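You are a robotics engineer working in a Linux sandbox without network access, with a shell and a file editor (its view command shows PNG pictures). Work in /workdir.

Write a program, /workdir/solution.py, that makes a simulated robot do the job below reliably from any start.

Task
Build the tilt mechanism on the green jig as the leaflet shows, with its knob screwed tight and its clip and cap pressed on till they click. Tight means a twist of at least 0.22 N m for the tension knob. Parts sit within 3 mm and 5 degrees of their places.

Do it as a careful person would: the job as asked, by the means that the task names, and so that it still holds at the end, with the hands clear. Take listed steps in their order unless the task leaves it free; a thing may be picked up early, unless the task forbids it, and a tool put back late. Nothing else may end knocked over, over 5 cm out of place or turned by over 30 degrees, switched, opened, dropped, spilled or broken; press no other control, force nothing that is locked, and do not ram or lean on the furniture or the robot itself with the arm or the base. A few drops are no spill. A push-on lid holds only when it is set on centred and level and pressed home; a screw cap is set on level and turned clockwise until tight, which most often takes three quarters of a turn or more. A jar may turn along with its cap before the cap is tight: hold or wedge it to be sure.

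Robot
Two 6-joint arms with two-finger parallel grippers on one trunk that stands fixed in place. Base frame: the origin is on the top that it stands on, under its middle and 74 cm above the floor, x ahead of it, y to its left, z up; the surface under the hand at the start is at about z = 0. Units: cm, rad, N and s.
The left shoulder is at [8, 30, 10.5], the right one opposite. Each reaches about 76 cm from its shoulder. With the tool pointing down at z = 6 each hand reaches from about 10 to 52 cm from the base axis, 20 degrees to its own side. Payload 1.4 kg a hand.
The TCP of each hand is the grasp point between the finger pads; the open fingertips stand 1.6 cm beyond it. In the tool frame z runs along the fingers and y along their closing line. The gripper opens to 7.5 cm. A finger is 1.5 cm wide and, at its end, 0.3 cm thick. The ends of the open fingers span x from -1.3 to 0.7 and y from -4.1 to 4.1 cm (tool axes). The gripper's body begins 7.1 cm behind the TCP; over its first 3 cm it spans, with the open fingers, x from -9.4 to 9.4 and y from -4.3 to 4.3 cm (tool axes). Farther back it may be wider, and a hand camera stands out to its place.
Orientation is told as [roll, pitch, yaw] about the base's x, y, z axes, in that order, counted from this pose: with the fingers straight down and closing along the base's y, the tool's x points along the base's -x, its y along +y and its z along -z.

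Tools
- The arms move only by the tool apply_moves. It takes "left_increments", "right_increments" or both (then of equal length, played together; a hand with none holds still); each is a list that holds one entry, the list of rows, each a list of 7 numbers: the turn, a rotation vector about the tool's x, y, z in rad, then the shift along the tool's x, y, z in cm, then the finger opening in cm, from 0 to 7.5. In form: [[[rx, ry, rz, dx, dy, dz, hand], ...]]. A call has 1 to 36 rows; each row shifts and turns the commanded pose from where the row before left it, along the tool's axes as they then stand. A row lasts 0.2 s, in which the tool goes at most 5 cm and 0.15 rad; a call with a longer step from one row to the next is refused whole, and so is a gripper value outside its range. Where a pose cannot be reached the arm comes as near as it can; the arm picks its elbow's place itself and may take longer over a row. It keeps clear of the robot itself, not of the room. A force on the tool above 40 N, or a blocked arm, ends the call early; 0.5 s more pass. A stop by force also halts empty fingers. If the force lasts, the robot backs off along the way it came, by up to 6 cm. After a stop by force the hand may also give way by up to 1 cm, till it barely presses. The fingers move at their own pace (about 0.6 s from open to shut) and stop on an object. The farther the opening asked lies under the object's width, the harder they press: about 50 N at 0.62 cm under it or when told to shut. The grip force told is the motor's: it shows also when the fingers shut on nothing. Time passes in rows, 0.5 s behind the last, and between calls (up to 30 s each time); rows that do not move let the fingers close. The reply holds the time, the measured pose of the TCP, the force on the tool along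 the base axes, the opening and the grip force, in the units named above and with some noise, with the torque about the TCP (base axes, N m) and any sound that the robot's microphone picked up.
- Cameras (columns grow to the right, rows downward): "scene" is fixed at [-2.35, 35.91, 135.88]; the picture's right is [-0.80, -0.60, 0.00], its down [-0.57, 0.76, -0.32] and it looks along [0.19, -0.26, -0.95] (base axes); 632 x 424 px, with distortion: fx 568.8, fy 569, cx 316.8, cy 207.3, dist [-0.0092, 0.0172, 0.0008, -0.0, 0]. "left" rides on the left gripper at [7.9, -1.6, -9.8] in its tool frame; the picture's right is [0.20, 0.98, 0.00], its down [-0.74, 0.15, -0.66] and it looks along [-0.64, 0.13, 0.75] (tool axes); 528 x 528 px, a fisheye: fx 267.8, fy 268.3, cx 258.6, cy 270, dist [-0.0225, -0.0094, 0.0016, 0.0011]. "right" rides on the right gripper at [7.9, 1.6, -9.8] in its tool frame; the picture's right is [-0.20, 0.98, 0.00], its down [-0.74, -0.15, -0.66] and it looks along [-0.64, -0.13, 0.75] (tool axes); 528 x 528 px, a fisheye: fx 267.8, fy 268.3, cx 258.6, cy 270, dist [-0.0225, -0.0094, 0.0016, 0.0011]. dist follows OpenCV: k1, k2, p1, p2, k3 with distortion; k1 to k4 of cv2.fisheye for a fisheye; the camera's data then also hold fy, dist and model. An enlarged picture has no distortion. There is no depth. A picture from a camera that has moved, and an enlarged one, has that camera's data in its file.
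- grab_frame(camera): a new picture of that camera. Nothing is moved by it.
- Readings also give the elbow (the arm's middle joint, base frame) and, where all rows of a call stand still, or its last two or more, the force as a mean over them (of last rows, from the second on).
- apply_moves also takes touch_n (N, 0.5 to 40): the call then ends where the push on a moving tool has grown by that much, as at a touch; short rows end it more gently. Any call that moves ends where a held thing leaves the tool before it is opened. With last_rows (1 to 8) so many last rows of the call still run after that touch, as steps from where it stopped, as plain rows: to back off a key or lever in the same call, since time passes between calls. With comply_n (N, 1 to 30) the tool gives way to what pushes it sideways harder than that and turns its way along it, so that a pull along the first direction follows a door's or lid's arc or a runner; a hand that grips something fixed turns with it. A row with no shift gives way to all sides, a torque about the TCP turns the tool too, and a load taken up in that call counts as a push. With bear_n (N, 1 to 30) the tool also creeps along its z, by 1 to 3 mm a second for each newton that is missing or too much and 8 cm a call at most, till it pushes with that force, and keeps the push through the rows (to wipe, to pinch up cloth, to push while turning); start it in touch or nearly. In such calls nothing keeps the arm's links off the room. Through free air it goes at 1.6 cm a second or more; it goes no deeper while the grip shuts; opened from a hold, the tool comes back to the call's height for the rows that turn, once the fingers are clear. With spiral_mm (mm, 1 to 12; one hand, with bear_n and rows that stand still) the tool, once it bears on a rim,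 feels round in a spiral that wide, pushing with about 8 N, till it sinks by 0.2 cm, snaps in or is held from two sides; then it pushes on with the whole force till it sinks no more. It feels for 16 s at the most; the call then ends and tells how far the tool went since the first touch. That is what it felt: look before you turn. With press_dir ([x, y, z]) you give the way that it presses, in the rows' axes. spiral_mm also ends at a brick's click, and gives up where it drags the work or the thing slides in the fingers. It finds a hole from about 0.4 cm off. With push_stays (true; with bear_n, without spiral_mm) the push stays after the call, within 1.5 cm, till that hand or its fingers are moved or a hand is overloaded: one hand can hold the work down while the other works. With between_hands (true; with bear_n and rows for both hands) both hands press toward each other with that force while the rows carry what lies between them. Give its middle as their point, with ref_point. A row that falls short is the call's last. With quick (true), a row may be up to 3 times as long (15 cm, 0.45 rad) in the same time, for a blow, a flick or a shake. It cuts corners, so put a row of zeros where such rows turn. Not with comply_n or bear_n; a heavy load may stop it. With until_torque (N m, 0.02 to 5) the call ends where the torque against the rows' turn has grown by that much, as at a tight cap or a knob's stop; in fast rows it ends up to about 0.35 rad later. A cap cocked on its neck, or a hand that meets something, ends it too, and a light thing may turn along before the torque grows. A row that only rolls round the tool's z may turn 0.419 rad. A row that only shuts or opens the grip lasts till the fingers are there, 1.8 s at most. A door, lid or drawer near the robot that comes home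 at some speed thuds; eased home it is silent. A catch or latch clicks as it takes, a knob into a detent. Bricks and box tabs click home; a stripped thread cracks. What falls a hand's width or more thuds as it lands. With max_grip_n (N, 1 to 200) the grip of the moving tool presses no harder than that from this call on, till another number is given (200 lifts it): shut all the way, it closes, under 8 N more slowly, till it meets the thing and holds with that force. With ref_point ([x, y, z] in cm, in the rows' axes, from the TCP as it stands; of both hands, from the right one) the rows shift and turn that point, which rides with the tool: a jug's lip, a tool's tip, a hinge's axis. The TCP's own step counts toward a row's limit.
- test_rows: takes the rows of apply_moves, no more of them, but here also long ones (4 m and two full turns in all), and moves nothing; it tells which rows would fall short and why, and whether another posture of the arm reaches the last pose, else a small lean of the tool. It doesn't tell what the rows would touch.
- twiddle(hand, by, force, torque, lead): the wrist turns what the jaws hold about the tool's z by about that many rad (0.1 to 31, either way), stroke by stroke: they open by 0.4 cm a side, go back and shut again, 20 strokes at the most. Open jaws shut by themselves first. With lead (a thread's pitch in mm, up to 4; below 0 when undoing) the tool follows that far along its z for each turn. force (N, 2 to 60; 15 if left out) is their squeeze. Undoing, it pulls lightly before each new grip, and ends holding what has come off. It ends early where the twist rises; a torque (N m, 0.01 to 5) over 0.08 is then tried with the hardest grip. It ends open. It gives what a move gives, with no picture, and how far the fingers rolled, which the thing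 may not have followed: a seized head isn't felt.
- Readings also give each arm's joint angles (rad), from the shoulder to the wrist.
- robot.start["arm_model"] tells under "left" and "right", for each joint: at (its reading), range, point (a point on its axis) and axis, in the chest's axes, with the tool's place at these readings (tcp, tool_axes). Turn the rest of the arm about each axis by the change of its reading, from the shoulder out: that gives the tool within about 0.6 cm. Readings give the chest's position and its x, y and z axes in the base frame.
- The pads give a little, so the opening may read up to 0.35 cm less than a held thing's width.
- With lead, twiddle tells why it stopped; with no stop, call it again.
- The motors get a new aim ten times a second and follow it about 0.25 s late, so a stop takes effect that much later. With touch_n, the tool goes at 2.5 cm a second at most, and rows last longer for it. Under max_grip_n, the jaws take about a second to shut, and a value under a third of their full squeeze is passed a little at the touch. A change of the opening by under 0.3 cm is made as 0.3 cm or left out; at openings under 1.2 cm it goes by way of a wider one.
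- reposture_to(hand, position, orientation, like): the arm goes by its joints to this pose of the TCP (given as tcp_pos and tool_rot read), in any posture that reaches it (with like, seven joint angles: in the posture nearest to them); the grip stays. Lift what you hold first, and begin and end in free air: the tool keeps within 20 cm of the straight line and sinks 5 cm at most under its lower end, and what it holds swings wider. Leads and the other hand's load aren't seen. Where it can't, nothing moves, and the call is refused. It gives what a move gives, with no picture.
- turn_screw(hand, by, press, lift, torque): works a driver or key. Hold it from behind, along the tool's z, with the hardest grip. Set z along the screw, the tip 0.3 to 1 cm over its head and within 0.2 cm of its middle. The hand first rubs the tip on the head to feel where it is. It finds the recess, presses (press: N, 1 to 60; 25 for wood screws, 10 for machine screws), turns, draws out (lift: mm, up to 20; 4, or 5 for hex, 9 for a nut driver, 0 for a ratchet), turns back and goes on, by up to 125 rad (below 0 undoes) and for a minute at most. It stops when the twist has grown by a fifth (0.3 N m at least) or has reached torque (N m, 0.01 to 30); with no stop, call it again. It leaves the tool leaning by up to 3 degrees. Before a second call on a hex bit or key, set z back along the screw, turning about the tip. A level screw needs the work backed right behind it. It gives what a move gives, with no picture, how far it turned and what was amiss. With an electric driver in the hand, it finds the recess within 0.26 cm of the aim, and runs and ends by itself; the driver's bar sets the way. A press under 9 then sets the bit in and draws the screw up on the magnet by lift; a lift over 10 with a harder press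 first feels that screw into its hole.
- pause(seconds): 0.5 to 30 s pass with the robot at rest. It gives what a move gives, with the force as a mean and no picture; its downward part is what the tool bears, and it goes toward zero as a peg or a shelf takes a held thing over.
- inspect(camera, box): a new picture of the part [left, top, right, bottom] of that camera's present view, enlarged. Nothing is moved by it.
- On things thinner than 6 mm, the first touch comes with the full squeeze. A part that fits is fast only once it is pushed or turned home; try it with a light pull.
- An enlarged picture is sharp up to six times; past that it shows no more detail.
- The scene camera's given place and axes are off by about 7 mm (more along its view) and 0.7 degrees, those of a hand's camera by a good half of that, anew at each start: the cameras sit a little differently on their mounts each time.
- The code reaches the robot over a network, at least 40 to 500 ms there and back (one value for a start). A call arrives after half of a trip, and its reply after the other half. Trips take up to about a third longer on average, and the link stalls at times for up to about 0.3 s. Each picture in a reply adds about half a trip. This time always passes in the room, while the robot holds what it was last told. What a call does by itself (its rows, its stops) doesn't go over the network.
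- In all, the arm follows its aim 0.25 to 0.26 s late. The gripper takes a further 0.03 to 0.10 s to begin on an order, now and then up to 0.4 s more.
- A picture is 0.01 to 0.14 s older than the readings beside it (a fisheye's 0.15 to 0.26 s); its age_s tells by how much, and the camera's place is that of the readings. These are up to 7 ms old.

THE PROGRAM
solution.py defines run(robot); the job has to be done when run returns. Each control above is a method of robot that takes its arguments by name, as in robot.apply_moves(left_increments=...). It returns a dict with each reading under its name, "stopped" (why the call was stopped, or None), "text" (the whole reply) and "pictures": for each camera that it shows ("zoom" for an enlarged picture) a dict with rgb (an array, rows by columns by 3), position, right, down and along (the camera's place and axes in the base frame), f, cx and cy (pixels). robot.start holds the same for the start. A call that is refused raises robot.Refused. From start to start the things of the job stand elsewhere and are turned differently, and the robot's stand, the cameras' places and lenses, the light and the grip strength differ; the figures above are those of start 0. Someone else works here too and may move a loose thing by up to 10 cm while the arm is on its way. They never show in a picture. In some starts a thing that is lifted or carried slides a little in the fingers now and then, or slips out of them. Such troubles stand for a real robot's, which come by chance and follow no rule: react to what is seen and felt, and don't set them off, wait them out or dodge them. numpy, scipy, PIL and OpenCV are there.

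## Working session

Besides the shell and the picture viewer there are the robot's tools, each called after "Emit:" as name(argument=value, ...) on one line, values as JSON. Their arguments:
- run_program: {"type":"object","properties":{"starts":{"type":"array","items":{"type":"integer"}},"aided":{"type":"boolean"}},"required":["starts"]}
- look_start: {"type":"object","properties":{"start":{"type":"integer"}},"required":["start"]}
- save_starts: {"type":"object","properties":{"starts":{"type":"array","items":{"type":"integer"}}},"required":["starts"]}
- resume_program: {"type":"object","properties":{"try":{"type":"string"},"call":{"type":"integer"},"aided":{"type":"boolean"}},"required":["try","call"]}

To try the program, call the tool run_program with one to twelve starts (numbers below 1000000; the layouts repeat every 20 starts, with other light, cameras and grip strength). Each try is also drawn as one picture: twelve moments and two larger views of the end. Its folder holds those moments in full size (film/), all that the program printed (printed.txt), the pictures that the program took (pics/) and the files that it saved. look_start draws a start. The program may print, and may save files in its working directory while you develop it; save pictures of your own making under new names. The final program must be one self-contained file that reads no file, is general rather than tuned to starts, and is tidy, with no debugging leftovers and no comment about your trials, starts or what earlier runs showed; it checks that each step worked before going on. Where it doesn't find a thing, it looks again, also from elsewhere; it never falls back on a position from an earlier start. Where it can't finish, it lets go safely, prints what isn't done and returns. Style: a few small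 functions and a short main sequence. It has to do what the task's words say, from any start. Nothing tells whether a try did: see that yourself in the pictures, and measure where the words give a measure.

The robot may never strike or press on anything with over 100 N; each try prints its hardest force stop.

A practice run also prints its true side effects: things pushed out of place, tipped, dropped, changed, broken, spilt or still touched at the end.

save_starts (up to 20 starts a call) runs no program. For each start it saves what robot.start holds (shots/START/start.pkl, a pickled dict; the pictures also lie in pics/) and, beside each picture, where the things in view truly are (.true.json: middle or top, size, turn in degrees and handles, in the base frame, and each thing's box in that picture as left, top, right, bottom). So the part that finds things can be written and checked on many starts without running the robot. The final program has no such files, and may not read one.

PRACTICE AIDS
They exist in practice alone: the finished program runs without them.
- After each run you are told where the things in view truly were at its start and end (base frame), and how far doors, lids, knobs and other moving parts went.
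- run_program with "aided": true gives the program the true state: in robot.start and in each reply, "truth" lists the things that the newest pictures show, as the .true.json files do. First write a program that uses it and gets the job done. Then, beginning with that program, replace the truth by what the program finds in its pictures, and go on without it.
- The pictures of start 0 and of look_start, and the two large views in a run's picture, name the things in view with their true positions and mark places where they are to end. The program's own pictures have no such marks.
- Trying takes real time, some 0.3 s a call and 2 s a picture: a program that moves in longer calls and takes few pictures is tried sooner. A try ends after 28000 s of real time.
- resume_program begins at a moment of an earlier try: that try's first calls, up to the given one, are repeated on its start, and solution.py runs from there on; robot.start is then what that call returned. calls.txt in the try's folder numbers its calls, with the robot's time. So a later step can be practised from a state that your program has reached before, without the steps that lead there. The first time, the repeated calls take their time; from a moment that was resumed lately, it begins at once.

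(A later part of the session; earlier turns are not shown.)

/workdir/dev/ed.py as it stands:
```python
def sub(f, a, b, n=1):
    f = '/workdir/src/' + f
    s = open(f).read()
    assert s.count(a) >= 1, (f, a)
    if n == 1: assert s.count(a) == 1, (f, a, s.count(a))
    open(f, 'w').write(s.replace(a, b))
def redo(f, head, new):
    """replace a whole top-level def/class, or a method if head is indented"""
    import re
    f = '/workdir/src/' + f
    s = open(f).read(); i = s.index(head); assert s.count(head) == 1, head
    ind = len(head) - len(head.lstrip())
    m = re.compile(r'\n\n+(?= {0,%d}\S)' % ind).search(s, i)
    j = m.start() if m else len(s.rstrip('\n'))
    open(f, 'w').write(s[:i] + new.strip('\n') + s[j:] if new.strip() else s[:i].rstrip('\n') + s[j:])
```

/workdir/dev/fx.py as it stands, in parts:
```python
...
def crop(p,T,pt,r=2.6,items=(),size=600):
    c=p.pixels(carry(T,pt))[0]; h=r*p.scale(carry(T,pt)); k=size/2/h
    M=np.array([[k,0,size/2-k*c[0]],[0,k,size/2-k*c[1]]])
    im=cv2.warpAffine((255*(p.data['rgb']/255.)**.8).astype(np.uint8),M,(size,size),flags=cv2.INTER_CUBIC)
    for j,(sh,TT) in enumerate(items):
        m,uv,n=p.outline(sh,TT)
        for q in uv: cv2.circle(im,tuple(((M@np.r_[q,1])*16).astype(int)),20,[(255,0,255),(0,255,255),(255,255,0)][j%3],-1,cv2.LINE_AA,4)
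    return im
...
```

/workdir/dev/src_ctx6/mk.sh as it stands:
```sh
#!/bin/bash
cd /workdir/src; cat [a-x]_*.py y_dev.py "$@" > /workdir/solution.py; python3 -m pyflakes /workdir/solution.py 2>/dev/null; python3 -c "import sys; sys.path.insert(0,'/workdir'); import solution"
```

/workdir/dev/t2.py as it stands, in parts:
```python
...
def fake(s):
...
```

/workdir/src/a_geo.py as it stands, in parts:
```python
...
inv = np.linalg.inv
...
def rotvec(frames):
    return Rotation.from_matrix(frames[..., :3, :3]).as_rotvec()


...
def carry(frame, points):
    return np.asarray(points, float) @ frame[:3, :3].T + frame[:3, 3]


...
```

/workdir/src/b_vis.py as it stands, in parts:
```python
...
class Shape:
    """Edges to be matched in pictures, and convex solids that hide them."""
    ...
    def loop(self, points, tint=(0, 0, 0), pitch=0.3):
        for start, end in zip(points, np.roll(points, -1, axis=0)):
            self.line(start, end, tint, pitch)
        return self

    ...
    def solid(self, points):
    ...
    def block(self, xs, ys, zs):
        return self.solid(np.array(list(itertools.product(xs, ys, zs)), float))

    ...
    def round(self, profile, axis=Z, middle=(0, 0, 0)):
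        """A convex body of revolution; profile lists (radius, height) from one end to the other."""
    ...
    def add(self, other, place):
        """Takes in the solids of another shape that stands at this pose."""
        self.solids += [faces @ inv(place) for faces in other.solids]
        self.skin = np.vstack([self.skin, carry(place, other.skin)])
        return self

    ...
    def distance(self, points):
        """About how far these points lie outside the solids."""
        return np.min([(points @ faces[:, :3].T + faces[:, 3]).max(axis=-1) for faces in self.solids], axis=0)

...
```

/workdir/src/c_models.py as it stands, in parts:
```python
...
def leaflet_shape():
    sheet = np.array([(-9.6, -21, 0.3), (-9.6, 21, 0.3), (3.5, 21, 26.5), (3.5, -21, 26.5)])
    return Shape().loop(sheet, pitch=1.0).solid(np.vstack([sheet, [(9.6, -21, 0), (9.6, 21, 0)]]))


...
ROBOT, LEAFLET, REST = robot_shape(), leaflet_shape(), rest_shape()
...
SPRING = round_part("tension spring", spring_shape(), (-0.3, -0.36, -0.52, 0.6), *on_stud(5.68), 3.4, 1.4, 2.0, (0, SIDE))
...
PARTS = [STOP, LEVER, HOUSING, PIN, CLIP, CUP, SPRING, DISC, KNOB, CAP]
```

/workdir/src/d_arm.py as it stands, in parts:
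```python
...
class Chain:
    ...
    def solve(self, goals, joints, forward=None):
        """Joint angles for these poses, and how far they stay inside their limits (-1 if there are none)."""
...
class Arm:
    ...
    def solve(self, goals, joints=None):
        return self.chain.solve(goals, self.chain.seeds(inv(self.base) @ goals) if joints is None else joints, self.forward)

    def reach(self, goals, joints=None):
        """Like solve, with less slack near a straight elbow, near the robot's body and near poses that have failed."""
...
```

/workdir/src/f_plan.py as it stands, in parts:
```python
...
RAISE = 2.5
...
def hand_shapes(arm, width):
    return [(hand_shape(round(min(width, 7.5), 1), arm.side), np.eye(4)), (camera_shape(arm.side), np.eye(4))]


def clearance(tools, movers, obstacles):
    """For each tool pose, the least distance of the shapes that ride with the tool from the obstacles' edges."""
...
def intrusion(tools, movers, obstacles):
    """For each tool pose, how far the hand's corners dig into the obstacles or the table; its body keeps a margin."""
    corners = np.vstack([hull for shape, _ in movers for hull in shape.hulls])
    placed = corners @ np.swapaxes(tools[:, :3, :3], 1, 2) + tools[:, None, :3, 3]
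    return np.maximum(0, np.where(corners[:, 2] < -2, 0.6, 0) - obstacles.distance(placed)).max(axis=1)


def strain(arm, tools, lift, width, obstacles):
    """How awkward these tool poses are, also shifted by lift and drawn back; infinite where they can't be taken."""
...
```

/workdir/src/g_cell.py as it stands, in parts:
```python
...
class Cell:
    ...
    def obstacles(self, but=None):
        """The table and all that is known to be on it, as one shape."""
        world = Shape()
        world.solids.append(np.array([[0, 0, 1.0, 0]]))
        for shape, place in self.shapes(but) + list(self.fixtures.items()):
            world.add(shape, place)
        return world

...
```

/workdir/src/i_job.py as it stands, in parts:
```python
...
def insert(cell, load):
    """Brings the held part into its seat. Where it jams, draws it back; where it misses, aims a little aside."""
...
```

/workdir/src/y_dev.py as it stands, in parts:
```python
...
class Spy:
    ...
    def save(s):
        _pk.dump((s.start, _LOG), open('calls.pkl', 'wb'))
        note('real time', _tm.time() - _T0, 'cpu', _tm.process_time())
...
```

```bash
cd /workdir/src; cat i_*.py; cat y_dev.py; cat z_all.py z_res.py; cat ../dev/t2.py
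```

```text
# ---------------------------------------------------------------- the steps of the job

TIGHT = 0.55
PROUD = {CLIP: 1.5, KNOB: 0.6, CAP: 0.3}
PUSH = {PIN: 1.2, CLIP: 2.3, CAP: 1.3}
PECKS = 0.16 * np.array(sorted(itertools.product(range(-3, 4), range(-2, 3)), key=lambda at: np.hypot(0.8 * at[0], at[1]))[:17])


def peck_offsets(load):
    """Offsets at which to try the part, first along the line of sight, which the camera judges least well."""
    way = load.part.way
    across = np.cross(way, carry(load.pose, NOSE.get(load.part, 0 * X)) - (load.arm.tool @ load.arm.mount())[:3, 3])
    return list(PECKS @ [np.cross(across, way), across] / norm(across))


def feed(cell, load, aside):
    """Aims the held part at its seat and feeds it in; tells whether it has gone in."""
    arm, part = load.arm, load.part
    proud = PROUD.get(part, 0.0)
    arm.glide(load.tool_at(part.before(0.9) + aside), 1.0)
    align(cell, load, part.before(0.7) + aside)
    for station in (part.mouth - 1.0, 3.3) if part is HOUSING else ():
        slide_in(load, aside, station)
        observe(cell, load, carry(load.pose, -5.7 * X))
        if load.left() > station + 0.6:
            return False
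        arm.settle(load.tool_at(load.offset()), 0.08, np.array([1, 1, 0]))
    if not slide_in(load, aside, proud):
        return False
    press(load, PUSH.get(part, 0.5), load.left() + 0.5)
    arm.glide(arm.tool)
    observe(cell, load, carry(load.jig, load.goal[:3, 3]))
    note("FED", part.name, load.left(), load.clicked, gap(load.jig @ load.goal, load.pose), judge(part))
    show(load.pictures[1], (JIG.shape, load.jig), (load.part.shape, load.pose)); del load.pictures
    return load.clicked or load.left() < min(proud, 0.6) + (0.3 if part is CAP else 0.6)


def insert(cell, load):
    """Brings the held part into its seat. Where it jams, draws it back; where it misses, aims a little aside."""
    arm, part = load.arm, load.part
    cell.travel(arm, load.tool_at(part.before(1.3)))
    offsets = peck_offsets(load)
    for _ in range(len(offsets)):
        note("PECK", part.name, offsets[0])
        if feed(cell, load, offsets[0]):
            return
        if load.left() > part.mouth - 0.6:
            offsets.pop(0)
        arm.glide(shifted(arm.tool, (load.left() - part.mouth - 1.3) * part.way), 0.7)
    raise Trouble(f"the {part.name} doesn't go into its seat")


def circling(cell, load, tool):
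    """The tool's pose turned clockwise about the stud, in steps of 0.07 rad, as far as the arm can take it."""
    axis = load.jig @ pose(STUD)
    tools = np.array([axis @ flat(yaw=-0.07 * step) @ inv(axis) @ tool for step in range(40)])
    good = (load.arm.reach(tools)[1] > 0.12) & (clearance(tools, hand_shapes(load.arm, 6.0), cell.obstacles(KNOB)) > 0.5)
    return tools[:np.argmin(np.r_[good, False])]


def nearest(stroke, tool):
    return np.argmin(norm(gap(stroke, tool)[:, :3], axis=1))


def tighten(arm, stroke):
    """Turns on in small steps along the stroke while the twist is high; tells whether the knob got tight."""
    for count, tool in enumerate(stroke[nearest(stroke, arm.tool) + 1:]):
        arm.trace(tool[None])
        arm.rest()
        note("   twist", arm.torque, gap(arm.reading, arm.aim), arm.width)
        if arm.torque[2] > TIGHT or (count > 1 and arm.torque[2] < TIGHT / 3):
            break
    return arm.torque[2] > TIGHT


def screw(cell, load):
    """Turns the knob down the stud, stroke by stroke, until it is tight."""
    arm = load.arm
    grips = [load.jig @ hand_pose(STUD + 11.6 * Z, yaw, 0.45) @ pose(-TIPS) for yaw in np.arange(-0.6, 2.4, 0.1)]
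    stroke = max((circling(cell, load, tool) for tool in grips), key=len)
    note("stroke", len(stroke), len(stroke) and heading(stroke[0] @ pose(axes=DOWN)))
    if len(stroke) < 6:
        raise Trouble("the hand can't turn the tension knob")
    first = circling(cell, load, shifted(arm.tool, -0.4 * Z))
    if len(first) > 2:
        arm.trace(first[2::2], until_torque=0.35)
    for _ in range(int(60 / 0.07 / len(stroke))):
        arm.glide(arm.tool)
        arm.fingers(6.0)
        arm.trace(shifted(stroke, 0.3 * Z)[nearest(stroke, arm.tool)::-2])
        arm.fingers(0)
        free = arm.trace(stroke[2::2], until_torque=0.35)
        note("turned", free, arm.torque, gap(arm.reading, arm.aim), arm.width)
        load.check()
        if not free and tighten(arm, stroke):
            return
    raise Trouble("the tension knob doesn't get tight")


def thumb(cell, load):
    """Presses on the part's top with the shut fingertips."""
    arm, top = load.arm, load.goal[:3, 3] + load.part.shape.skin[:, 2].max() * Z
    yaw = heading(arm.tool @ pose(axes=DOWN))
    tools = np.array([load.jig @ hand_pose(top, yaw, lean) @ pose(-TIPS) for lean in np.arange(0.05, 0.6, 0.05)])
    tool = tools[np.argmin(strain(arm, tools, Z, 0.0, cell.obstacles(load.part)) + 0.1 * np.arange(len(tools)))]
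    arm.fingers(0)
    arm.glide(shifted(tool, 2.5 * Z))
    arm.settle(shifted(tool, 1.3 * Z), 0.1)
    press(load, PUSH[load.part] + 0.5, 2.5)
    note("THUMB", load.clicked, gap(tool, arm.tool))
    arm.glide(shifted(arm.tool, 2.0 * Z))
    arm.glide(withdrawn(arm, arm.tool))


def confirm(cell, load):
    """Looks whether the part that has been let go sits in its seat."""
    part, seat = load.part, load.jig @ load.goal
    fit = sight(cell, load.arm, part, seat, 0.6)
    off = gap(seat, fit.pose)
    note("CONFIRM", part.name, fit.share, off, judge(part))


def build_in(cell, part):
    """Takes the part, by way of a spot on the table if need be, and fits it."""
    for _ in range(5):
        load = pick(cell, part)
        practice_drop(part)
        if load.seats:
            break
        set_down(cell, load.goal)
    else:
        raise Trouble(f"the {part.name} can't be brought into a good grip")
    checkpoint(part.name + " held", cell)
    insert(cell, load)
    if part is KNOB:
        screw(cell, load)
    load.arm.glide(load.arm.tool)
    let_go(cell)
    confirm(cell, load)
    if part in (CLIP, CAP):
        for _ in range(2):
            if not load.clicked:
                thumb(cell, load)
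        if not load.clicked:
            raise Trouble(f"the {part.name} doesn't click")


def free_hands(cell):
    """After a mishap, puts back what is still held and lifts the open hands off the work."""
    load = cell.load
    if load:
        cell.fallen[load.part] = load.pose
    if load and load.arm.width > EMPTY:
        inside = norm(load.offset() + load.left() * load.part.way) < 3 and load.left() < load.part.mouth + 1
        load.arm.glide(shifted(load.arm.tool, (load.left() - load.part.mouth - 1.5) * load.part.way if inside else Z), 0.7)
        set_down(cell, load.origin)
    cell.load = None
    for arm in cell.arms:
        if arm.grip == 0:
            arm.fingers(arm.width + 1.0, max_grip_n=200)
        if arm.tool[2, 3] < 15:
            arm.glide(withdrawn(arm, arm.tool))


def install(cell, part):
    for _ in range(5):
        try:
            return build_in(cell, part)
        except Trouble as trouble:
            note("TROUBLE", trouble); print(trouble)
            last = trouble
            cell.fallen.setdefault(part, cell.places.get(part, part.seat))
            free_hands(cell)
    raise last


def prepare(cell):
    survey(cell)
    for arm in cell.arms:
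        study_fingers(arm)
    for arm in cell.arms:
        study_jig(cell, arm)
        note('flaws', arm.flaws / FLAW_SPREAD)
    find(cell, SEARCH_ORDER, lookouts(cell))


def work(cell, todo):
    try:
        if JIG not in cell.places: prepare(cell)
        while todo:
            checkpoint(todo[0].name, cell)
            install(cell, todo[0])
            todo.pop(0)
    except Trouble as trouble:
        print(f"Stopped: {trouble}. Not fitted: {', '.join(part.name for part in todo)}.")
    for arm in cell.arms:
        cell.park(arm)


import pickle as _pk, time as _tm, os as _os
np.set_printoptions(precision=2, suppress=True, linewidth=220)
_T0 = _tm.time(); _LOG = []; _N = [0]
def _fmt(a):
    if isinstance(a, np.ndarray):
        if a.shape == (6,): a = np.r_[np.degrees(a[:3]), a[3:]]
        return '[' + ' '.join(f'{v:.2f}' for v in a.ravel()) + ']'
    return f'{a:.2f}' if isinstance(a, float) else str(a)
def note(*args):
    with open('notes.txt', 'a') as f: f.write(f'{len(_LOG):4d} ' + ' '.join(_fmt(a) for a in args) + '\n')
def overlay(pic, *items):
    im = (255 * (pic.data['rgb'] / 255.) ** .7).astype(np.uint8)
    for j, (shape, T) in enumerate(items):
        m, uv, n = pic.outline(shape, T)
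        for p, q in zip(uv, n):
            t = np.array([-q[1], q[0]]) * 1.0
            cv2.line(im, tuple(((p - t) * 16).astype(int)), tuple(((p + t) * 16).astype(int)), [(255, 0, 255), (0, 255, 255), (255, 255, 0)][j % 3], 1, cv2.LINE_AA, 4)
    return im
def show(pic, *items):
    _os.makedirs('ov', exist_ok=True); _N[0] += 1
    cv2.imwrite(f'ov/{len(_LOG):04d}_{_N[0]:03d}.jpg', overlay(pic, *items)[:, :, ::-1], [1, 92])
DROP = dict(parts=set())
def practice_drop(part):
    if part in DROP['parts']: DROP['parts'].remove(part); DROP['now'] = True
class Spy:
    """Logs every call; can first replay the log of an earlier try."""
    def __init__(s, robot, replay=None, upto=0):
        s.robot, s.start, s.old = robot, robot.start, []
        if replay:
            s.start, old = _pk.load(open(replay, 'rb')); s.old = old[:upto]
        s.Refused = getattr(robot, 'Refused', Exception)
    def __getattr__(s, name):
        def call(**kw):
            if len(_LOG) < len(s.old):
                n, k, r = s.old[len(_LOG)]
                assert n == name, (len(_LOG), n, name)
                r = dict(r)
                if r.get('pictures'): r['pictures'] = {c: dict(p, rgb=cv2.imdecode(p['rgb'], 1)) for c, p in r['pictures'].items()}
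            elif name == 'apply_moves' and DROP.get('now') and len(next(iter(kw.values()))[0]) > 4:
                key = next(iter(kw)); rows = [list(x) for x in kw[key][0]]; k = DROP['rng'].integers(0, len(rows) - 1); DROP['now'] = False
                for row in rows[k:]: row[6] = 7.5
                s.robot.apply_moves(**{key: [rows[:k + 3]]})
                r = dict(s.robot.apply_moves(**{key: [[[0] * 7]]}), stopped='practice'); note('PRACTICE DROP at row', k, 'of', len(rows))
            else:
                r = getattr(s.robot, name)(**kw)
            keep = dict(r)
            if r.get('pictures'): keep['pictures'] = {c: dict(p, rgb=cv2.imencode('.png', p['rgb'])[1]) for c, p in r['pictures'].items()}
            _LOG.append((name, kw, keep)); judge.feed(r)
            extra = [l for l in r['text'].split('\n') if not l.startswith(('time', 'left_', 'right_', 'chest', 'left joints allow', 'right joints allow', 'stops so far')) and l.strip()]
            if name not in ('grab_frame', 'inspect', 'test_rows') and extra: note('   >>', name, ' | '.join(extra)[:300])
            return r
        return call
    def save(s):
        _pk.dump((s.start, _LOG), open('calls.pkl', 'wb'))
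        note('real time', _tm.time() - _T0, 'cpu', _tm.process_time())
def _named():
    g = dict(globals()); d = {k: v for k, v in g.items() if isinstance(v, (Part, Shape)) or (isinstance(v, type) and v.__module__ == Part.__module__)}
    for p in PARTS:
        d[p.name + '.shape'] = p.shape
        for i, h in enumerate(p.holds + p.falls.holds): d[f'{p.name}.{i}'] = h
    return d
def checkpoint(tag, *state):
    ids = {id(v): k for k, v in _named().items()}
    class P(_pk.Pickler):
        def persistent_id(s, o): return 'robot' if isinstance(o, Spy) else ids.get(id(o))
    _os.makedirs('cp', exist_ok=True); note('CHECKPOINT', tag)
    with open(f'cp/{len(_LOG)}.pkl', 'wb') as f: P(f).dump(state)
def restore(robot, run, call):
    import glob
    d = dict(_named(), robot=robot)
    class U(_pk.Unpickler):
        def persistent_load(s, k): return d[k]
    _LOG.extend([('old', {}, {})] * call)
    robot.start = _pk.load(open(glob.glob(f'/workdir/runs/{run}*/calls.pkl')[0], 'rb'))[0]
    judge.jig = None; judge.feed(robot.start)
    return U(open(glob.glob(f'/workdir/runs/{run}*/cp/{call}.pkl')[0], 'rb')).load()
def true_places(start):
    t = {x['name']: x for x in start['truth']}
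    jig = pose([*t['mounting plate']['centre'][:2], 0]); out = {}
    for part in PARTS:
        x = t.get(part.name)
        if x is None: continue
        turn, off = {'height lever': (90, 5.4), 'rocker housing': (0, 6.3), 'pivot pin': (90, -3.35), 'pin clip': (90, 0)}.get(part.name, (0, 0))
        out[part] = inv(jig) @ flat([*x['centre'][:2], part.lying], np.radians(x['yaw'] + turn)) @ pose([off, 0, 0])
    return jig, out

class _Judge:
    """True state beside an estimate, in aided runs."""
    base = np.eye(4); truth = {}; jig = None
    def feed(s, r):
        for t in r.get('truth') or []:
            s.truth[t['name']] = t
            if t['name'] == 'mounting plate' and s.jig is None: s.jig = np.array([*t['centre'][:2], 0])
    def __call__(s, thing, place=None, jig=None):
        t = s.truth.get(thing.name)
        if t is None or s.jig is None: return ''
        c = np.array(t['centre']) - s.jig
        if jig is not None:
            lo, hi = thing.shape.skin.min(0), thing.shape.skin.max(0)
            return f"est-true {_fmt(carry(inv(jig) @ place, (lo + hi) / 2) - c)} tilt {t['tilt']}"
        if place is None: return f"TRUE {_fmt(c)} yaw {t['yaw']} tilt {t['tilt']}"
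        T = true_places(dict(truth=[t, dict(name='mounting plate', centre=s.jig)]))[1][thing]
        d = norm(carry(T, thing.middle) - carry(place, thing.middle))
        return f"{'RIGHT' if d < 2 else 'WRONG'} {d:.2f} {np.degrees(wrap(heading(place) - heading(T), 2 * np.pi / thing.symmetry)) if thing.symmetry < 9 else 0:.1f}"
judge = _Judge()
def run(robot):
    spy = Spy(robot); judge.truth = {}; judge.jig = None; judge.feed(robot.start)
    try: job(spy)
    finally: spy.save()

def job(robot):
    work(Cell(robot), list(PARTS))

def job(robot):
    cell, = restore(robot, '020_start110', 212)
    out = []
    for arm in cell.arms:
        arm.fingers(7.5)
        bearing = np.arctan2(*-carry(arm.base, arm.chain.points[0])[1::-1])
        for yaw, lean, up in ((0, 0.5, -0.6), (0, 0.1, -0.25), (-0.8 * arm.side, 0.3, -0.3), (0.8 * arm.side, 0.3, -0.3), (-0.9 * arm.side, 0.55, -0.25)):
            axes = hand_pose(Z, bearing + yaw, lean)[:3, :3]
            ray = axes @ (up, 0, 1.0); ray /= norm(ray)
            for dist in (19, 22, 25, 28):
                tool = pose(np.array([-1, 4, 2.]) - ray * dist - axes @ arm.given_mount[:3, 3], axes)
                if arm.solve(tool)[1] > 0.08 and tool[2, 3] > 7 and clearance([tool], hand_shapes(arm, 7.5), cell.obstacles())[0] > 2: break
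            else:
                continue
            cell.travel(arm, tool); arm.rest()
            pics = [arm.look(), arm.look(np.array([0, 4, 2.]), 5), arm.look(np.array([-10, 4, 2.]), 6)]
            fit = locate(JIG.shape, pics, np.eye(4), [0.03] * 3 + [1.0] * 3, 1.0, blockers=cell.shapes(JIG))
            note("view", arm.name, yaw, lean, dist, fit.share, gap(np.eye(4), fit.pose), judge(LEVER))
            out.append([(p.data, inv(fit.pose) @ p.pose, inv(fit.pose) @ arm.tool, arm.side) for p in pics])
    _pk.dump(out, open('photos.pkl', 'wb'))
import sys,json,glob,pickle,time; sys.path.insert(0,'/workdir')
from solution import *
class Rb:
    def test_rows(s,**k): return dict(text="ok")
def fake(s):
    rb=Rb(); rb.start=pickle.load(open(f'/workdir/shots/{s}/start.pkl','rb')); rb.start['truth']=json.load(open(glob.glob(f'/workdir/shots/{s}/pics/*scene*.true.json')[0]))['things']
    cell=Cell(rb); jig,pl=true_places(rb.start); cell.take_origin(jig)
    for k,v in pl.items(): remember(cell,k,v)
    for t in rb.start['truth']:
        T=cell.base@flat([*t['centre'][:2],0],np.radians(t['yaw']+90))
        if 'leaflet' in t['name']: cell.fixtures[LEAFLET]=T
        if 'box' in t['name']: cell.fixtures[Shape().block((-t['size'][1]/2,t['size'][1]/2),(-t['size'][0]/2,t['size'][0]/2),(0,10))]=T
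    return cell
if __name__=='__main__':
  for s in map(int,sys.argv[1:]) if sys.argv[1:] else range(20):
    cell=fake(s); out=[]; t=time.time()
    for part in PARTS:
        txt=part.name.split()[1][:4]
        while part in cell.places:
            try: p=plan_carry(cell.arms,part,cell.places[part],cell.obstacles(part))
            except Trouble: txt+=' XXXXX'; break
            txt+=f' {p.cost:.1f}{p.arm.name[0]}{np.arctan2(-p.grasp[0,2]*np.cos(heading(p.grasp@pose(axes=DOWN)))-p.grasp[1,2]*np.sin(heading(p.grasp@pose(axes=DOWN))),-p.grasp[2,2])*-100:.0f}'+('*' if p.hold.cost else '')
            if norm(p.goal[:3,3]-part.seat[:3,3])<.01: break
            cell.places[part]=p.goal
        out.append(txt)
        cell.places[part]=part.seat
    print(f'{s:2d}','|'.join(out),round(time.time()-t),flush=True)
```

```bash
cd /workdir/src; PYTHONPATH=/workdir/dev python3 - <<'E'
from ed import *
sub('a_geo.py',"""    return Rotation.from_matrix(frames[..., :3, :3]).as_rotvec()""","""    return Rotation.from_matrix(frames[..., :3, :3].reshape(-1, 3, 3)).as_rotvec().reshape(*frames.shape[:-2], 3)""")
sub('f_plan.py',"""obstacles.distance(placed)).max(axis=1)""","""obstacles.distance(placed)).max(axis=1, initial=0)""")
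E
./mk.sh z_all.py; cd ..; timeout 550 python3 dev/t2.py
```

```text
 0 stop 0.2l15|leve 1.6l25|hous 5.0l-25* 0.7l45|pin 1.5r45|clip 1.0r35|cup 1.2r35|spri 1.6r35|disc 1.0r35|knob 0.4r35|cap 1.4r45 8
 1 stop 0.1l5|leve 1.4l25|hous 0.7l35|pin 1.5l45|clip 1.6l55|cup 1.0l35|spri 1.2r45|disc 0.9l35|knob 0.5r45|cap 1.6l45 6
 2 stop 0.1l5|leve 3.6l15 1.5l15|hous 0.9l35|pin 2.7r45|clip 1.1l35|cup 1.3r45|spri 1.2r45|disc 1.1r45|knob 0.5r45|cap 1.5l45 6
 3 stop 0.1l5|leve 1.7l15|hous 4.6l5* 0.4l35|pin 1.5l45|clip 1.1l45|cup 1.0l35|spri 1.2r45|disc 1.0r45|knob 0.5l45|cap 1.6l45 8
 4 stop 0.3l25|leve 1.4l25|hous 1.4r55|pin 1.5r45|clip 1.0r35|cup 1.2r35|spri 1.0r35|disc 0.9r35|knob 0.4r35|cap 2.1l55 5
 5 stop 0.1l5|leve 1.2l15|hous 4.4l-5* 1.3l35|pin 1.5l45|clip 1.6l55|cup 1.3r45|spri 1.0l35|disc 1.1r45|knob 0.4l35|cap 1.5l45 7
 6 stop 0.1l5|leve 4.8l45|hous 3.1l25* 0.4l35|pin 1.5r45|clip 2.2l45*|cup 1.0l35|spri 1.2r45|disc 1.1r45|knob 0.5r45|cap 1.6l45 7
 7 stop 0.2l15|leve 1.7l25|hous 0.6l45|pin 1.5r45|clip 1.0r35|cup 1.2r35|spri 1.0r35|disc 0.9r35|knob 0.4r35|cap 4.4l5 1.4r45 8
 8 stop 0.1l5|leve 3.6l15 1.5l15|hous 1.0l35|pin 1.7l45|clip 1.7l45|cup 1.0l35|spri 1.7r55|disc 0.9l35|knob 0.5r45|cap 1.7l45 6
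 9 stop 0.2l15|leve 3.6l15 1.6l15|hous 0.7l35|pin 1.5l45|clip 0.9l25|cup 1.1l35|spri 1.7l55|disc 1.0r45|knob 0.5r45|cap 2.9l45 7
10 stop 0.1l5|leve 4.3l15 2.4r55|hous 1.7l35|pin 1.6r45|clip 2.7r65|cup 1.3r45|spri 1.0l35|disc 0.9l35|knob 0.5r45|cap 1.6l45 7
11 stop 0.1l5|leve 1.2l15|hous 0.8l35|pin 1.5r45|clip 2.2l45*|cup 1.1l45|spri 1.2r45|disc 1.0r45|knob 0.8r45|cap 3.0l45 6
12 stop 0.1l5|leve 1.6l15|hous 0.7l35|pin 2.6r55|clip 2.5l45*|cup 1.0l35|spri 1.7r55|disc 1.0l45|knob 0.5r45|cap 1.6l45 7
13 stop 0.1l5|leve 1.6l15|hous 3.1l5* 0.5l35|pin 1.5r45|clip 2.6r65|cup 1.0l35|spri 1.2r45|disc 1.0l45|knob 0.5r45|cap 1.6l45 8
14 stop 0.1l5|leve 2.4l15|hous 3.7l35*|pin 1.6r45|clip 2.7r65|cup 1.3r45|spri 1.0l35|disc 1.0r45|knob 0.5l45|cap 1.5l45 5
15 stop 0.2l15|leve 1.4l25|hous 1.0r55|pin 1.5r45|clip 1.0r35|cup 1.2r35|spri 1.1r35|disc 0.9r35|knob 0.4r35|cap 1.5r45 6
16 stop 0.3l25|leve 3.6l15 1.6l15|hous 3.3l35*|pin 1.5l45|clip 1.6l55|cup 1.3r45|spri 1.0l35|disc 0.9l35|knob 0.5r45|cap 1.6l45 6
17 stop 0.1l5|leve 1.7l15|hous 0.4l35|pin 1.6l45|clip 2.7r65|cup 1.3r45|spri 1.0l35|disc 1.0r45|knob 1.3r45|cap 1.5l45 6
18 stop 0.2l15|leve 3.1l15 1.4r25|hous 3.4l-5* 0.9l45|pin 1.5r45|clip 1.1r35|cup 1.2r35|spri XXXXX|disc 0.9r35|knob 1.0r35|cap 1.9r55 7
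19 stop 0.1l5|leve 1.5l15|hous 0.4l35|pin 1.5r45|clip 1.1r45|cup 1.1r25|spri 1.0r35|disc 1.3r35|knob 0.4r35|cap 2.5l55 6
```

```bash
cd /workdir; cat > dev/t3.py <<'E'
import sys; sys.path.insert(0,'/workdir/dev')
from t2 import *
cell=fake(18)
for p in PARTS[:6]: cell.places[p]=p.seat
part=SPRING; start=cell.places[part]; print(carry(inv(cell.base),start[:3,3]))
ob=cell.obstacles(part)
for arm in cell.arms:
    h=part.holds[0]; tools=(start@h.grasps).reshape(-1,4,4)
    mv=hand_shapes(arm,h.width+2)
    intr=intrusion(tools,mv,ob); j,s=arm.reach(tools); s0=arm.solve(tools)[1]
    print(arm.name,(intr<.3).sum(),(s0>.05).sum(),(s>.05).sum(),s.max(), np.sort(strain(arm,tools,RAISE*Z,h.width+2,ob))[:5])
E
python3 dev/t3.py
```

```text
[ 66.  -23.6   0. ]
left 3 0 0 -1.0 [inf inf inf inf inf]
right 7 8 8 0.5893645387324096 [inf inf inf inf inf]
```

View /workdir/shots/18/pics/000_scene.png

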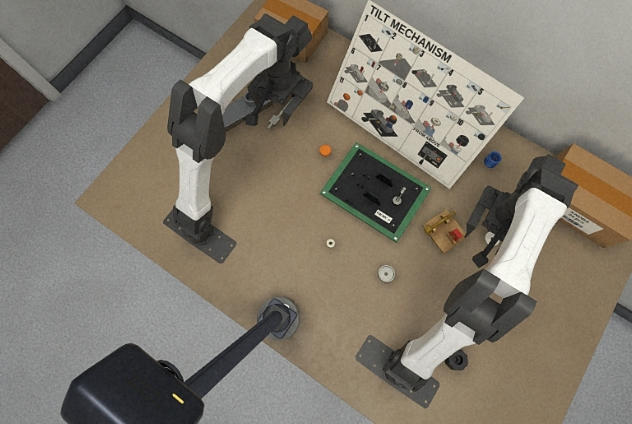

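```bash
cd /workdir; cat >> dev/t3.py <<'E'
for t in cell.arms[0].robot.start['truth']:
    if 'leaflet' in t['name'] or 'box' in t['name'] or 'spring' in t['name']: print(t)
print(start[:3,3], cell.fixtures[LEAFLET])
arm=cell.arms[1]; j,s=arm.reach(tools); 
for i in np.flatnonzero(s>.05):
    print(i//10,i%10,s[i],intr[i],clearance(tools[i:i+1],mv,ob), [round(float(intrusion(tools[i:i+1],mv,Shape().add(sh,pl))[0]),2) for sh,pl in cell.fixtures.items()])
E
python3 dev/t3.py; grep -l . runs/*start118/notes.txt runs/*start138/notes.txt runs/*start18/notes.txt 2>/dev/null| xargs grep -H "plan tension spring\|leaflet"
```

```text
[ 66.  -23.6   0. ]
left 3 0 0 -1.0 [inf inf inf inf inf]
right 7 8 8 0.5893645387324096 [inf inf inf inf inf]
{'name': 'spring cup', 'centre': [24.1, -15.9, 0.6], 'size': [4.2, 4.2, 1.2], 'yaw': -103.0, 'tilt': 0, 'foot_top_z': [0.0, 1.2], 'box': [378, 265, 395, 282]}
{'name': 'tension spring', 'centre': [66.0, -23.6, 2.0], 'size': [3.4, 3.4, 4.0], 'yaw': -166.0, 'tilt': 0, 'foot_top_z': [0.0, 4.0], 'box': [484, 151, 502, 168]}
{'name': 'stock box', 'centre': [69.9, 45.0, 4.5], 'size': [17.0, 13.0, 9.0], 'yaw': -87.0, 'tilt': 0, 'foot_top_z': [0.0, 9.0], 'box': [253, -10, 328, 63]}
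{'name': 'stock box', 'centre': [68.9, -48.0, 5.0], 'size': [22.0, 15.0, 10.0], 'yaw': -92.0, 'tilt': 0, 'foot_top_z': [0.0, 10.0], 'box': [554, 143, 643, 248]}
{'name': 'tilt mechanism leaflet', 'centre': [64.2, 2.0, 13.3], 'size': [42.0, 19.3, 26.5], 'yaw': -95.0, 'tilt': 0, 'foot_top_z': [0.0, 26.5], 'box': [327, -1, 525, 188]}
[ 24.6 -21.6   0. ] [[ 1.    0.09  0.   22.8 ]
 [-0.09  1.    0.    4.  ]
 [ 0.    0.    1.    0.  ]
 [ 0.    0.    0.    1.  ]]
9 9 0.18540202593422533 3.3850628356539247 [-1.8] [0.0, 0.0, 0.0, 0.0, 3.39]
10 9 0.4862517434027424 2.418075187194568 [-0.4] [0.0, 0.0, 0.0, 0.0, 2.42]
11 8 0.15427661022161038 1.2315753082267595 [-0.14] [0.0, 0.0, 0.0, 0.0, 1.23]
11 9 0.5893645387324096 1.190003843821375 [0.13] [0.0, 0.0, 0.0, 0.0, 1.19]
12 8 0.14866766738883697 1.30228337463249 [-0.11] [0.0, 0.0, 0.0, 0.0, 1.3]
12 9 0.5867891909449332 2.1525726196154573 [0.52] [0.0, 0.0, 0.0, 0.0, 2.15]
13 9 0.4772185412115569 2.1717466093614957 [0.89] [0.0, 0.0, 0.0, 0.0, 2.17]
14 9 0.15323693993430065 1.7876561236130102 [1.5] [0.0, 0.0, 0.0, 0.0, 1.79]
runs/019_start118/notes.txt:   7 leaflet 0.73 [23.03 4.01 0.05]
runs/020_start118/notes.txt:   7 leaflet 0.74 [23.02 4.01 0.06]
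runs/025_start138/notes.txt:   7 leaflet 0.66 [24.85 4.60 0.08]
```

```bash
cd /workdir; for r in 019_start118 020_start118; do grep -A14 "CHECKPOINT tension spring$" runs/$r/notes.txt | cut -c1-220; ls runs/$r; done; cat dev/src_ctx6/f_plan.py | sed -n 1,70p
```

```text
calls.pkl
calls.txt
film
film.png
notes.txt
ov
pics
printed.txt
solution.py
calls.pkl
calls.txt
cp
film
film.png
fits.pkl
notes.txt
ov
pics
printed.txt
solution.py
# ---------------------------------------------------------------- planning

TIPS = np.array([0.2, 0.0, 1.6])
RAISE = 2.5
HOPELESS = 30
CAMERAS = {side: camera_shape(side) for side in (1, -1)}


def backed(tools, by=6.5):
    """These tool poses drawn back along the fingers."""
    return tools @ pose(-by * Z)


def hand_shapes(arm, width):
    return [(hand_shape(round(min(width, 7.5), 1), arm.side), np.eye(4)), (CAMERAS[arm.side], np.eye(4))]


def clearance(tools, movers, obstacles):
    """For each tool pose, the least distance of the shapes that ride with the tool from the obstacle points."""
    result = np.empty(len(tools))
    for index, tool in enumerate(tools):
        near = carry(inv(tool), obstacles[norm(obstacles - tool[:3, 3], axis=1) < 22])
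        result[index] = min(shape.distance(carry(inv(place), near)).min(initial=9.0) for shape, place in movers)
    return result


def strain(arm, tools, lift, width, obstacles):
    """How awkward these tool poses are, also shifted by lift and drawn back; infinite where they can't be taken."""
    stations = (tools, shifted(tools, lift), backed(tools, 3.0), backed(tools))
    joints, slack = arm.solve(tools)
    for others in stations[1:3]:
        slack = np.minimum(slack, arm.solve(others, joints)[1])
    cost = np.full(len(tools), np.inf)
    good = slack > 0.05
    slack = np.clip(arm.solve(stations[3], joints)[1], -0.1, slack)
    room = np.min([clearance(poses[good], hand_shapes(arm, width), obstacles) for poses in stations], axis=0)
    cost[good] = (10 * np.maximum(0, 0.2 - slack[good]) + 0.15 * joints[good, 5] ** 2
                  + 1.5 * np.maximum(0, 1.0 - room) + 40 * np.maximum(0, 0.1 - room))
    return cost


def withdrawn(arm, tool):
    """The tool's pose drawn back along the fingers, less far where the arm's reach ends."""
    tools = np.array([backed(tool, by) for by in (6.5, 5.0, 4.0, 3.0)])
    return tools[np.argmax(np.r_[arm.solve(tools[:-1])[1] > 0.04, True])]


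def grasps_of(hold):
    """The tool's poses in the part's frame, by yaw in steps of 15 degrees and by lean."""
    return np.array([[hand_pose(hold.tips, step * np.pi / 12, lean) @ pose(-TIPS) for lean in hold.leans]
                     for step in range(ROUND)])


def hold_costs(arm, hold, place, lift, play, obstacles):
    """The strain of each grasp of this hold on a part at this place."""
    grasps = grasps_of(hold)
    steps = np.round(np.multiply(hold.yaws, 12 / np.pi)).astype(int) % ROUND
    tools = (place @ grasps[steps]).reshape(-1, 4, 4)
    costs = np.full(grasps.shape[:2], np.inf)
    costs[steps] = strain(arm, tools, lift, hold.width + play, obstacles).reshape(len(steps), -1)
    return costs + hold.cost / 2 + np.abs(hold.leans) / 2 + 4 * np.maximum(0, np.abs(hold.leans) - 0.5)


class Plan:
    """Which arm takes a part and how, where it brings it, and how the part tips as the fingers close."""

    def __init__(self, cost=np.inf, arm=None, hold=None, grasp=None, goal=None):
        self.cost, self.arm, self.hold, self.grasp, self.goal, self.tilt = cost, arm, hold, grasp, goal, np.eye(4)

    def tool_on(self, place):
```

```bash
cd /workdir; for r in 019_start118 020_start118 025_start138; do grep -n "plan \|TROUBLE" runs/$r/notes.txt | cut -c1-200; cat runs/$r/printed.txt | head -5; done; grep -A12 "plan tension spring" runs/020_start118/notes.txt | cut -c1-200
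```

```text
missing ['rubber stop', 'height lever', 'tension spring', 'thrust disc', 'knob cap'] []
72: 106 plan rubber stop 0.15 left 2.20 -1.04 0.15 [0.00 7.40 1.30]
98: 151 plan height lever 3.00 left 1.97 -0.05 0.15 [-18.00 4.00 0.00]
109: 175 plan height lever 1.10 right 1.97 0.79 0.25 [0.00 4.02 1.30]
195: 296 TROUBLE the height lever doesn't go into its seat
196: 309 plan height lever 1.10 right 1.97 0.80 0.25 [0.00 4.02 1.30]
294: 469 TROUBLE the height lever doesn't go into its seat
295: 483 plan height lever 1.10 right 1.97 0.80 0.25 [0.00 4.02 1.30]
390: 635 TROUBLE the height lever doesn't go into its seat
the height lever doesn't go into its seat
the height lever doesn't go into its seat
the height lever doesn't go into its seat
Stopped: the height lever doesn't go into its seat. Not fitted: height lever, rocker housing, pivot pin, pin clip, spring cup, tension spring, thrust disc, tension knob, knob cap.
134: 161 plan rubber stop 0.15 left 2.20 -1.04 0.15 [0.00 7.40 1.30] [0.00 0.00 0.00]
167: 210 plan height lever 3.03 left 2.20 -0.05 0.15 [-18.00 8.00 0.00] [0.00 0.00 0.00]
176: 240 plan height lever 3.42 left 2.20 -1.57 0.15 [-18.00 8.00 0.00] [0.00 0.00 0.00]
188: 269 plan height lever 1.61 left 2.20 0.79 0.15 [0.08 4.07 1.30] [0.00 0.00 0.00]
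221: 321 plan rocker housing 3.21 left 3.73 -1.70 0.05 [-22.00 0.00 0.00] [0.00 0.00 0.00]
228: 348 plan rocker housing 0.71 left 3.73 0.00 0.45 [-0.08 -6.15 2.80] [0.00 0.00 0.00]
288: 425 TROUBLE no hand can take the pivot pin where it lies
289: 426 TROUBLE no hand can take the pivot pin where it lies
290: 426 TROUBLE no hand can take the pivot pin where it lies
291: 426 TROUBLE no hand can take the pivot pin where it lies
292: 426 TROUBLE no hand can take the pivot pin where it lies
no hand can take the pivot pin where it lies
no hand can take the pivot pin where it lies
no hand can take the pivot pin where it lies
no hand can take the pivot pin where it lies
no hand can take the pivot pin where it lies
```

```bash
cd /workdir; ls runs/025_start138/film runs/025_start138/pics | head -40; python3 -c "
from PIL import Image
print(Image.open('runs/025_start138/film.png').size)"
```

```text
runs/025_start138/film:
00_0s.png
01_16s.png
02_50s.png
03_76s.png
04_117s.png
05_148s.png
06_200s.png
07_250s.png
08_346s.png
09_427s.png
10_560s.png
11_612s.png

runs/025_start138/pics:
000_left.json
000_left.png
000_right.json
000_right.png
000_scene.json
000_scene.png
005_scene.json
005_scene.png
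006_zoom.json
006_zoom.png
007_zoom.json
007_zoom.png
008_scene.json
008_scene.png
009_scene.json
009_scene.png
010_zoom.json
010_zoom.png
011_zoom.json
011_zoom.png
012_zoom.json
012_zoom.png
013_zoom.json
013_zoom.png
014_zoom.json
(1280, 1000)
```

View /workdir/runs/025_start138/film.png

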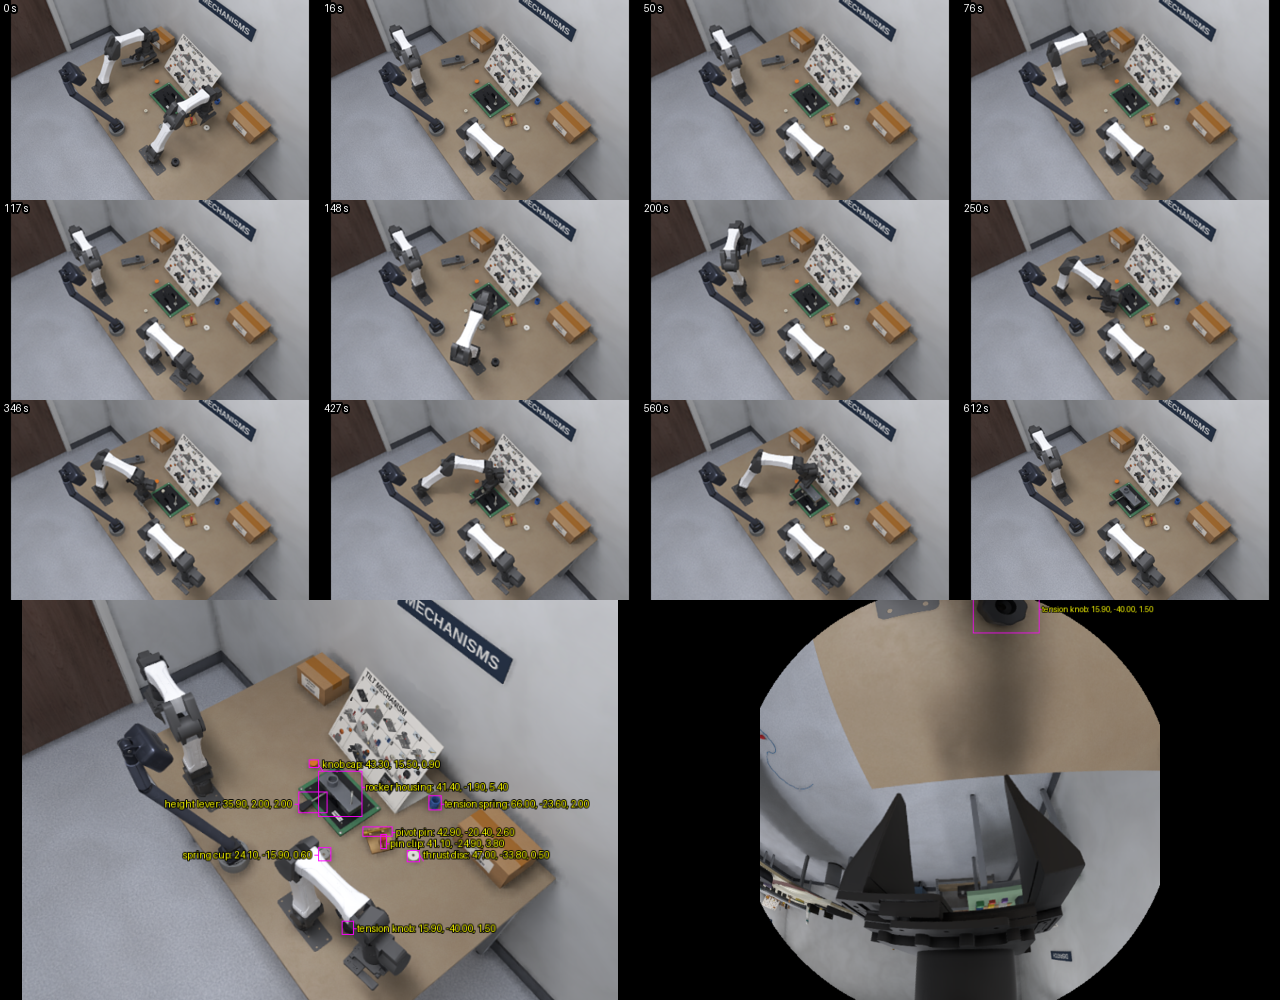

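```bash
cd /workdir; python3 -c "
from PIL import Image
import glob
a=Image.open('runs/025_start138/film/11_612s.png'); print(a.size)
w,h=a.size
b=a.crop((int(w*.5),int(h*.15),int(w*.85),int(h*.65))).resize((900,int(900*h*.5/(w*.35))),Image.LANCZOS); b.save('pics/a.png')"
```

```text
(640, 400)
```

View /workdir/pics/a.png

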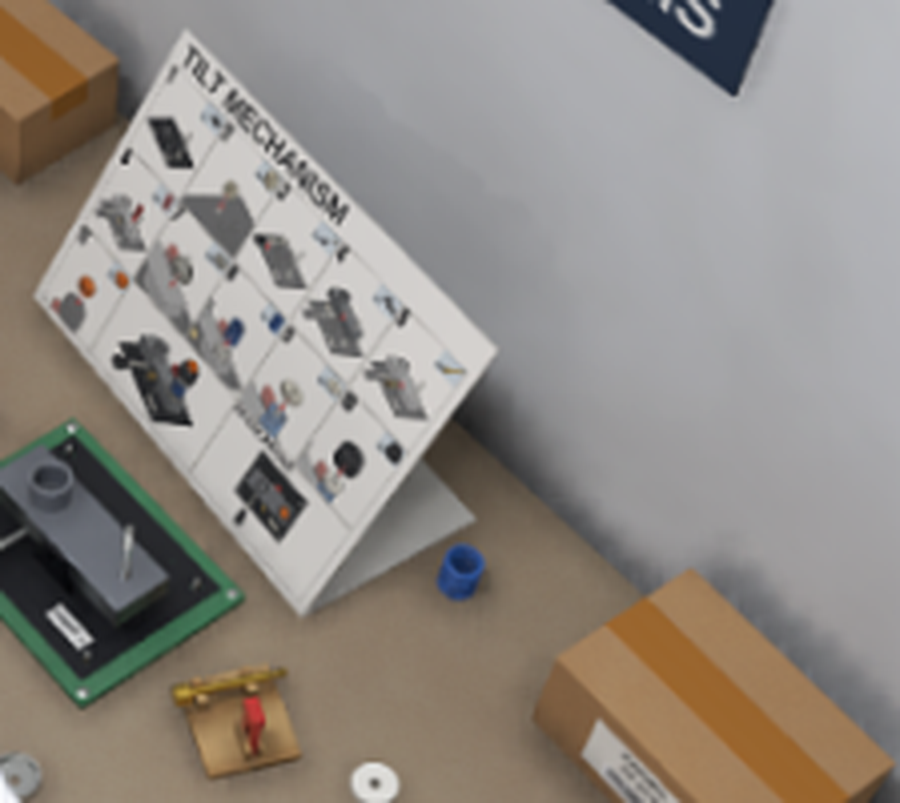

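```bash
cd /workdir/src; PYTHONPATH=/workdir/dev python3 - <<'E'
from ed import *
sub('c_models.py',"""    return Shape().loop(sheet, pitch=1.0).solid(np.vstack([sheet, [(9.6, -21, 0), (9.6, 21, 0)]]))""",
"""    leaflet = Shape().loop(sheet, pitch=1.0).block((-9.6, 9.6), (-21, 21), (0, 0.3))
    return leaflet.solid(np.vstack([sheet, [(3.5, -10, 0), (3.5, 10, 0)]]))""")
E
./mk.sh z_all.py; cd ..; python3 dev/t3.py | tail -8; python3 dev/t2.py 18
```

```text
9 9 0.18540202593422533 1.4645549467031747 [-1.8] [0.0, 0.0, 0.0, 0.0, 1.46]
10 9 0.4862517434027424 0.8334144773867201 [-0.4] [0.0, 0.0, 0.0, 0.0, 0.83]
11 8 0.15427661022161038 0.0 [1.22] [0.0, 0.0, 0.0, 0.0, 0.0]
11 9 0.5893645387324096 0.0 [1.25] [0.0, 0.0, 0.0, 0.0, 0.0]
12 8 0.14866766738883697 0.0 [1.7] [0.0, 0.0, 0.0, 0.0, 0.0]
12 9 0.5867891909449332 0.0 [1.69] [0.0, 0.0, 0.0, 0.0, 0.0]
13 9 0.4772185412115569 0.0 [1.84] [0.0, 0.0, 0.0, 0.0, 0.0]
14 9 0.15323693993430065 0.0 [1.75] [0.0, 0.0, 0.0, 0.0, 0.0]
18 stop 0.2l15|leve 3.1l15 1.4r25|hous 3.4l-5* 0.9l45|pin 1.5r45|clip 1.1r35|cup 1.2r35|spri 3.4r65|disc 0.9r35|knob 1.0r35|cap 1.9r55 7
```

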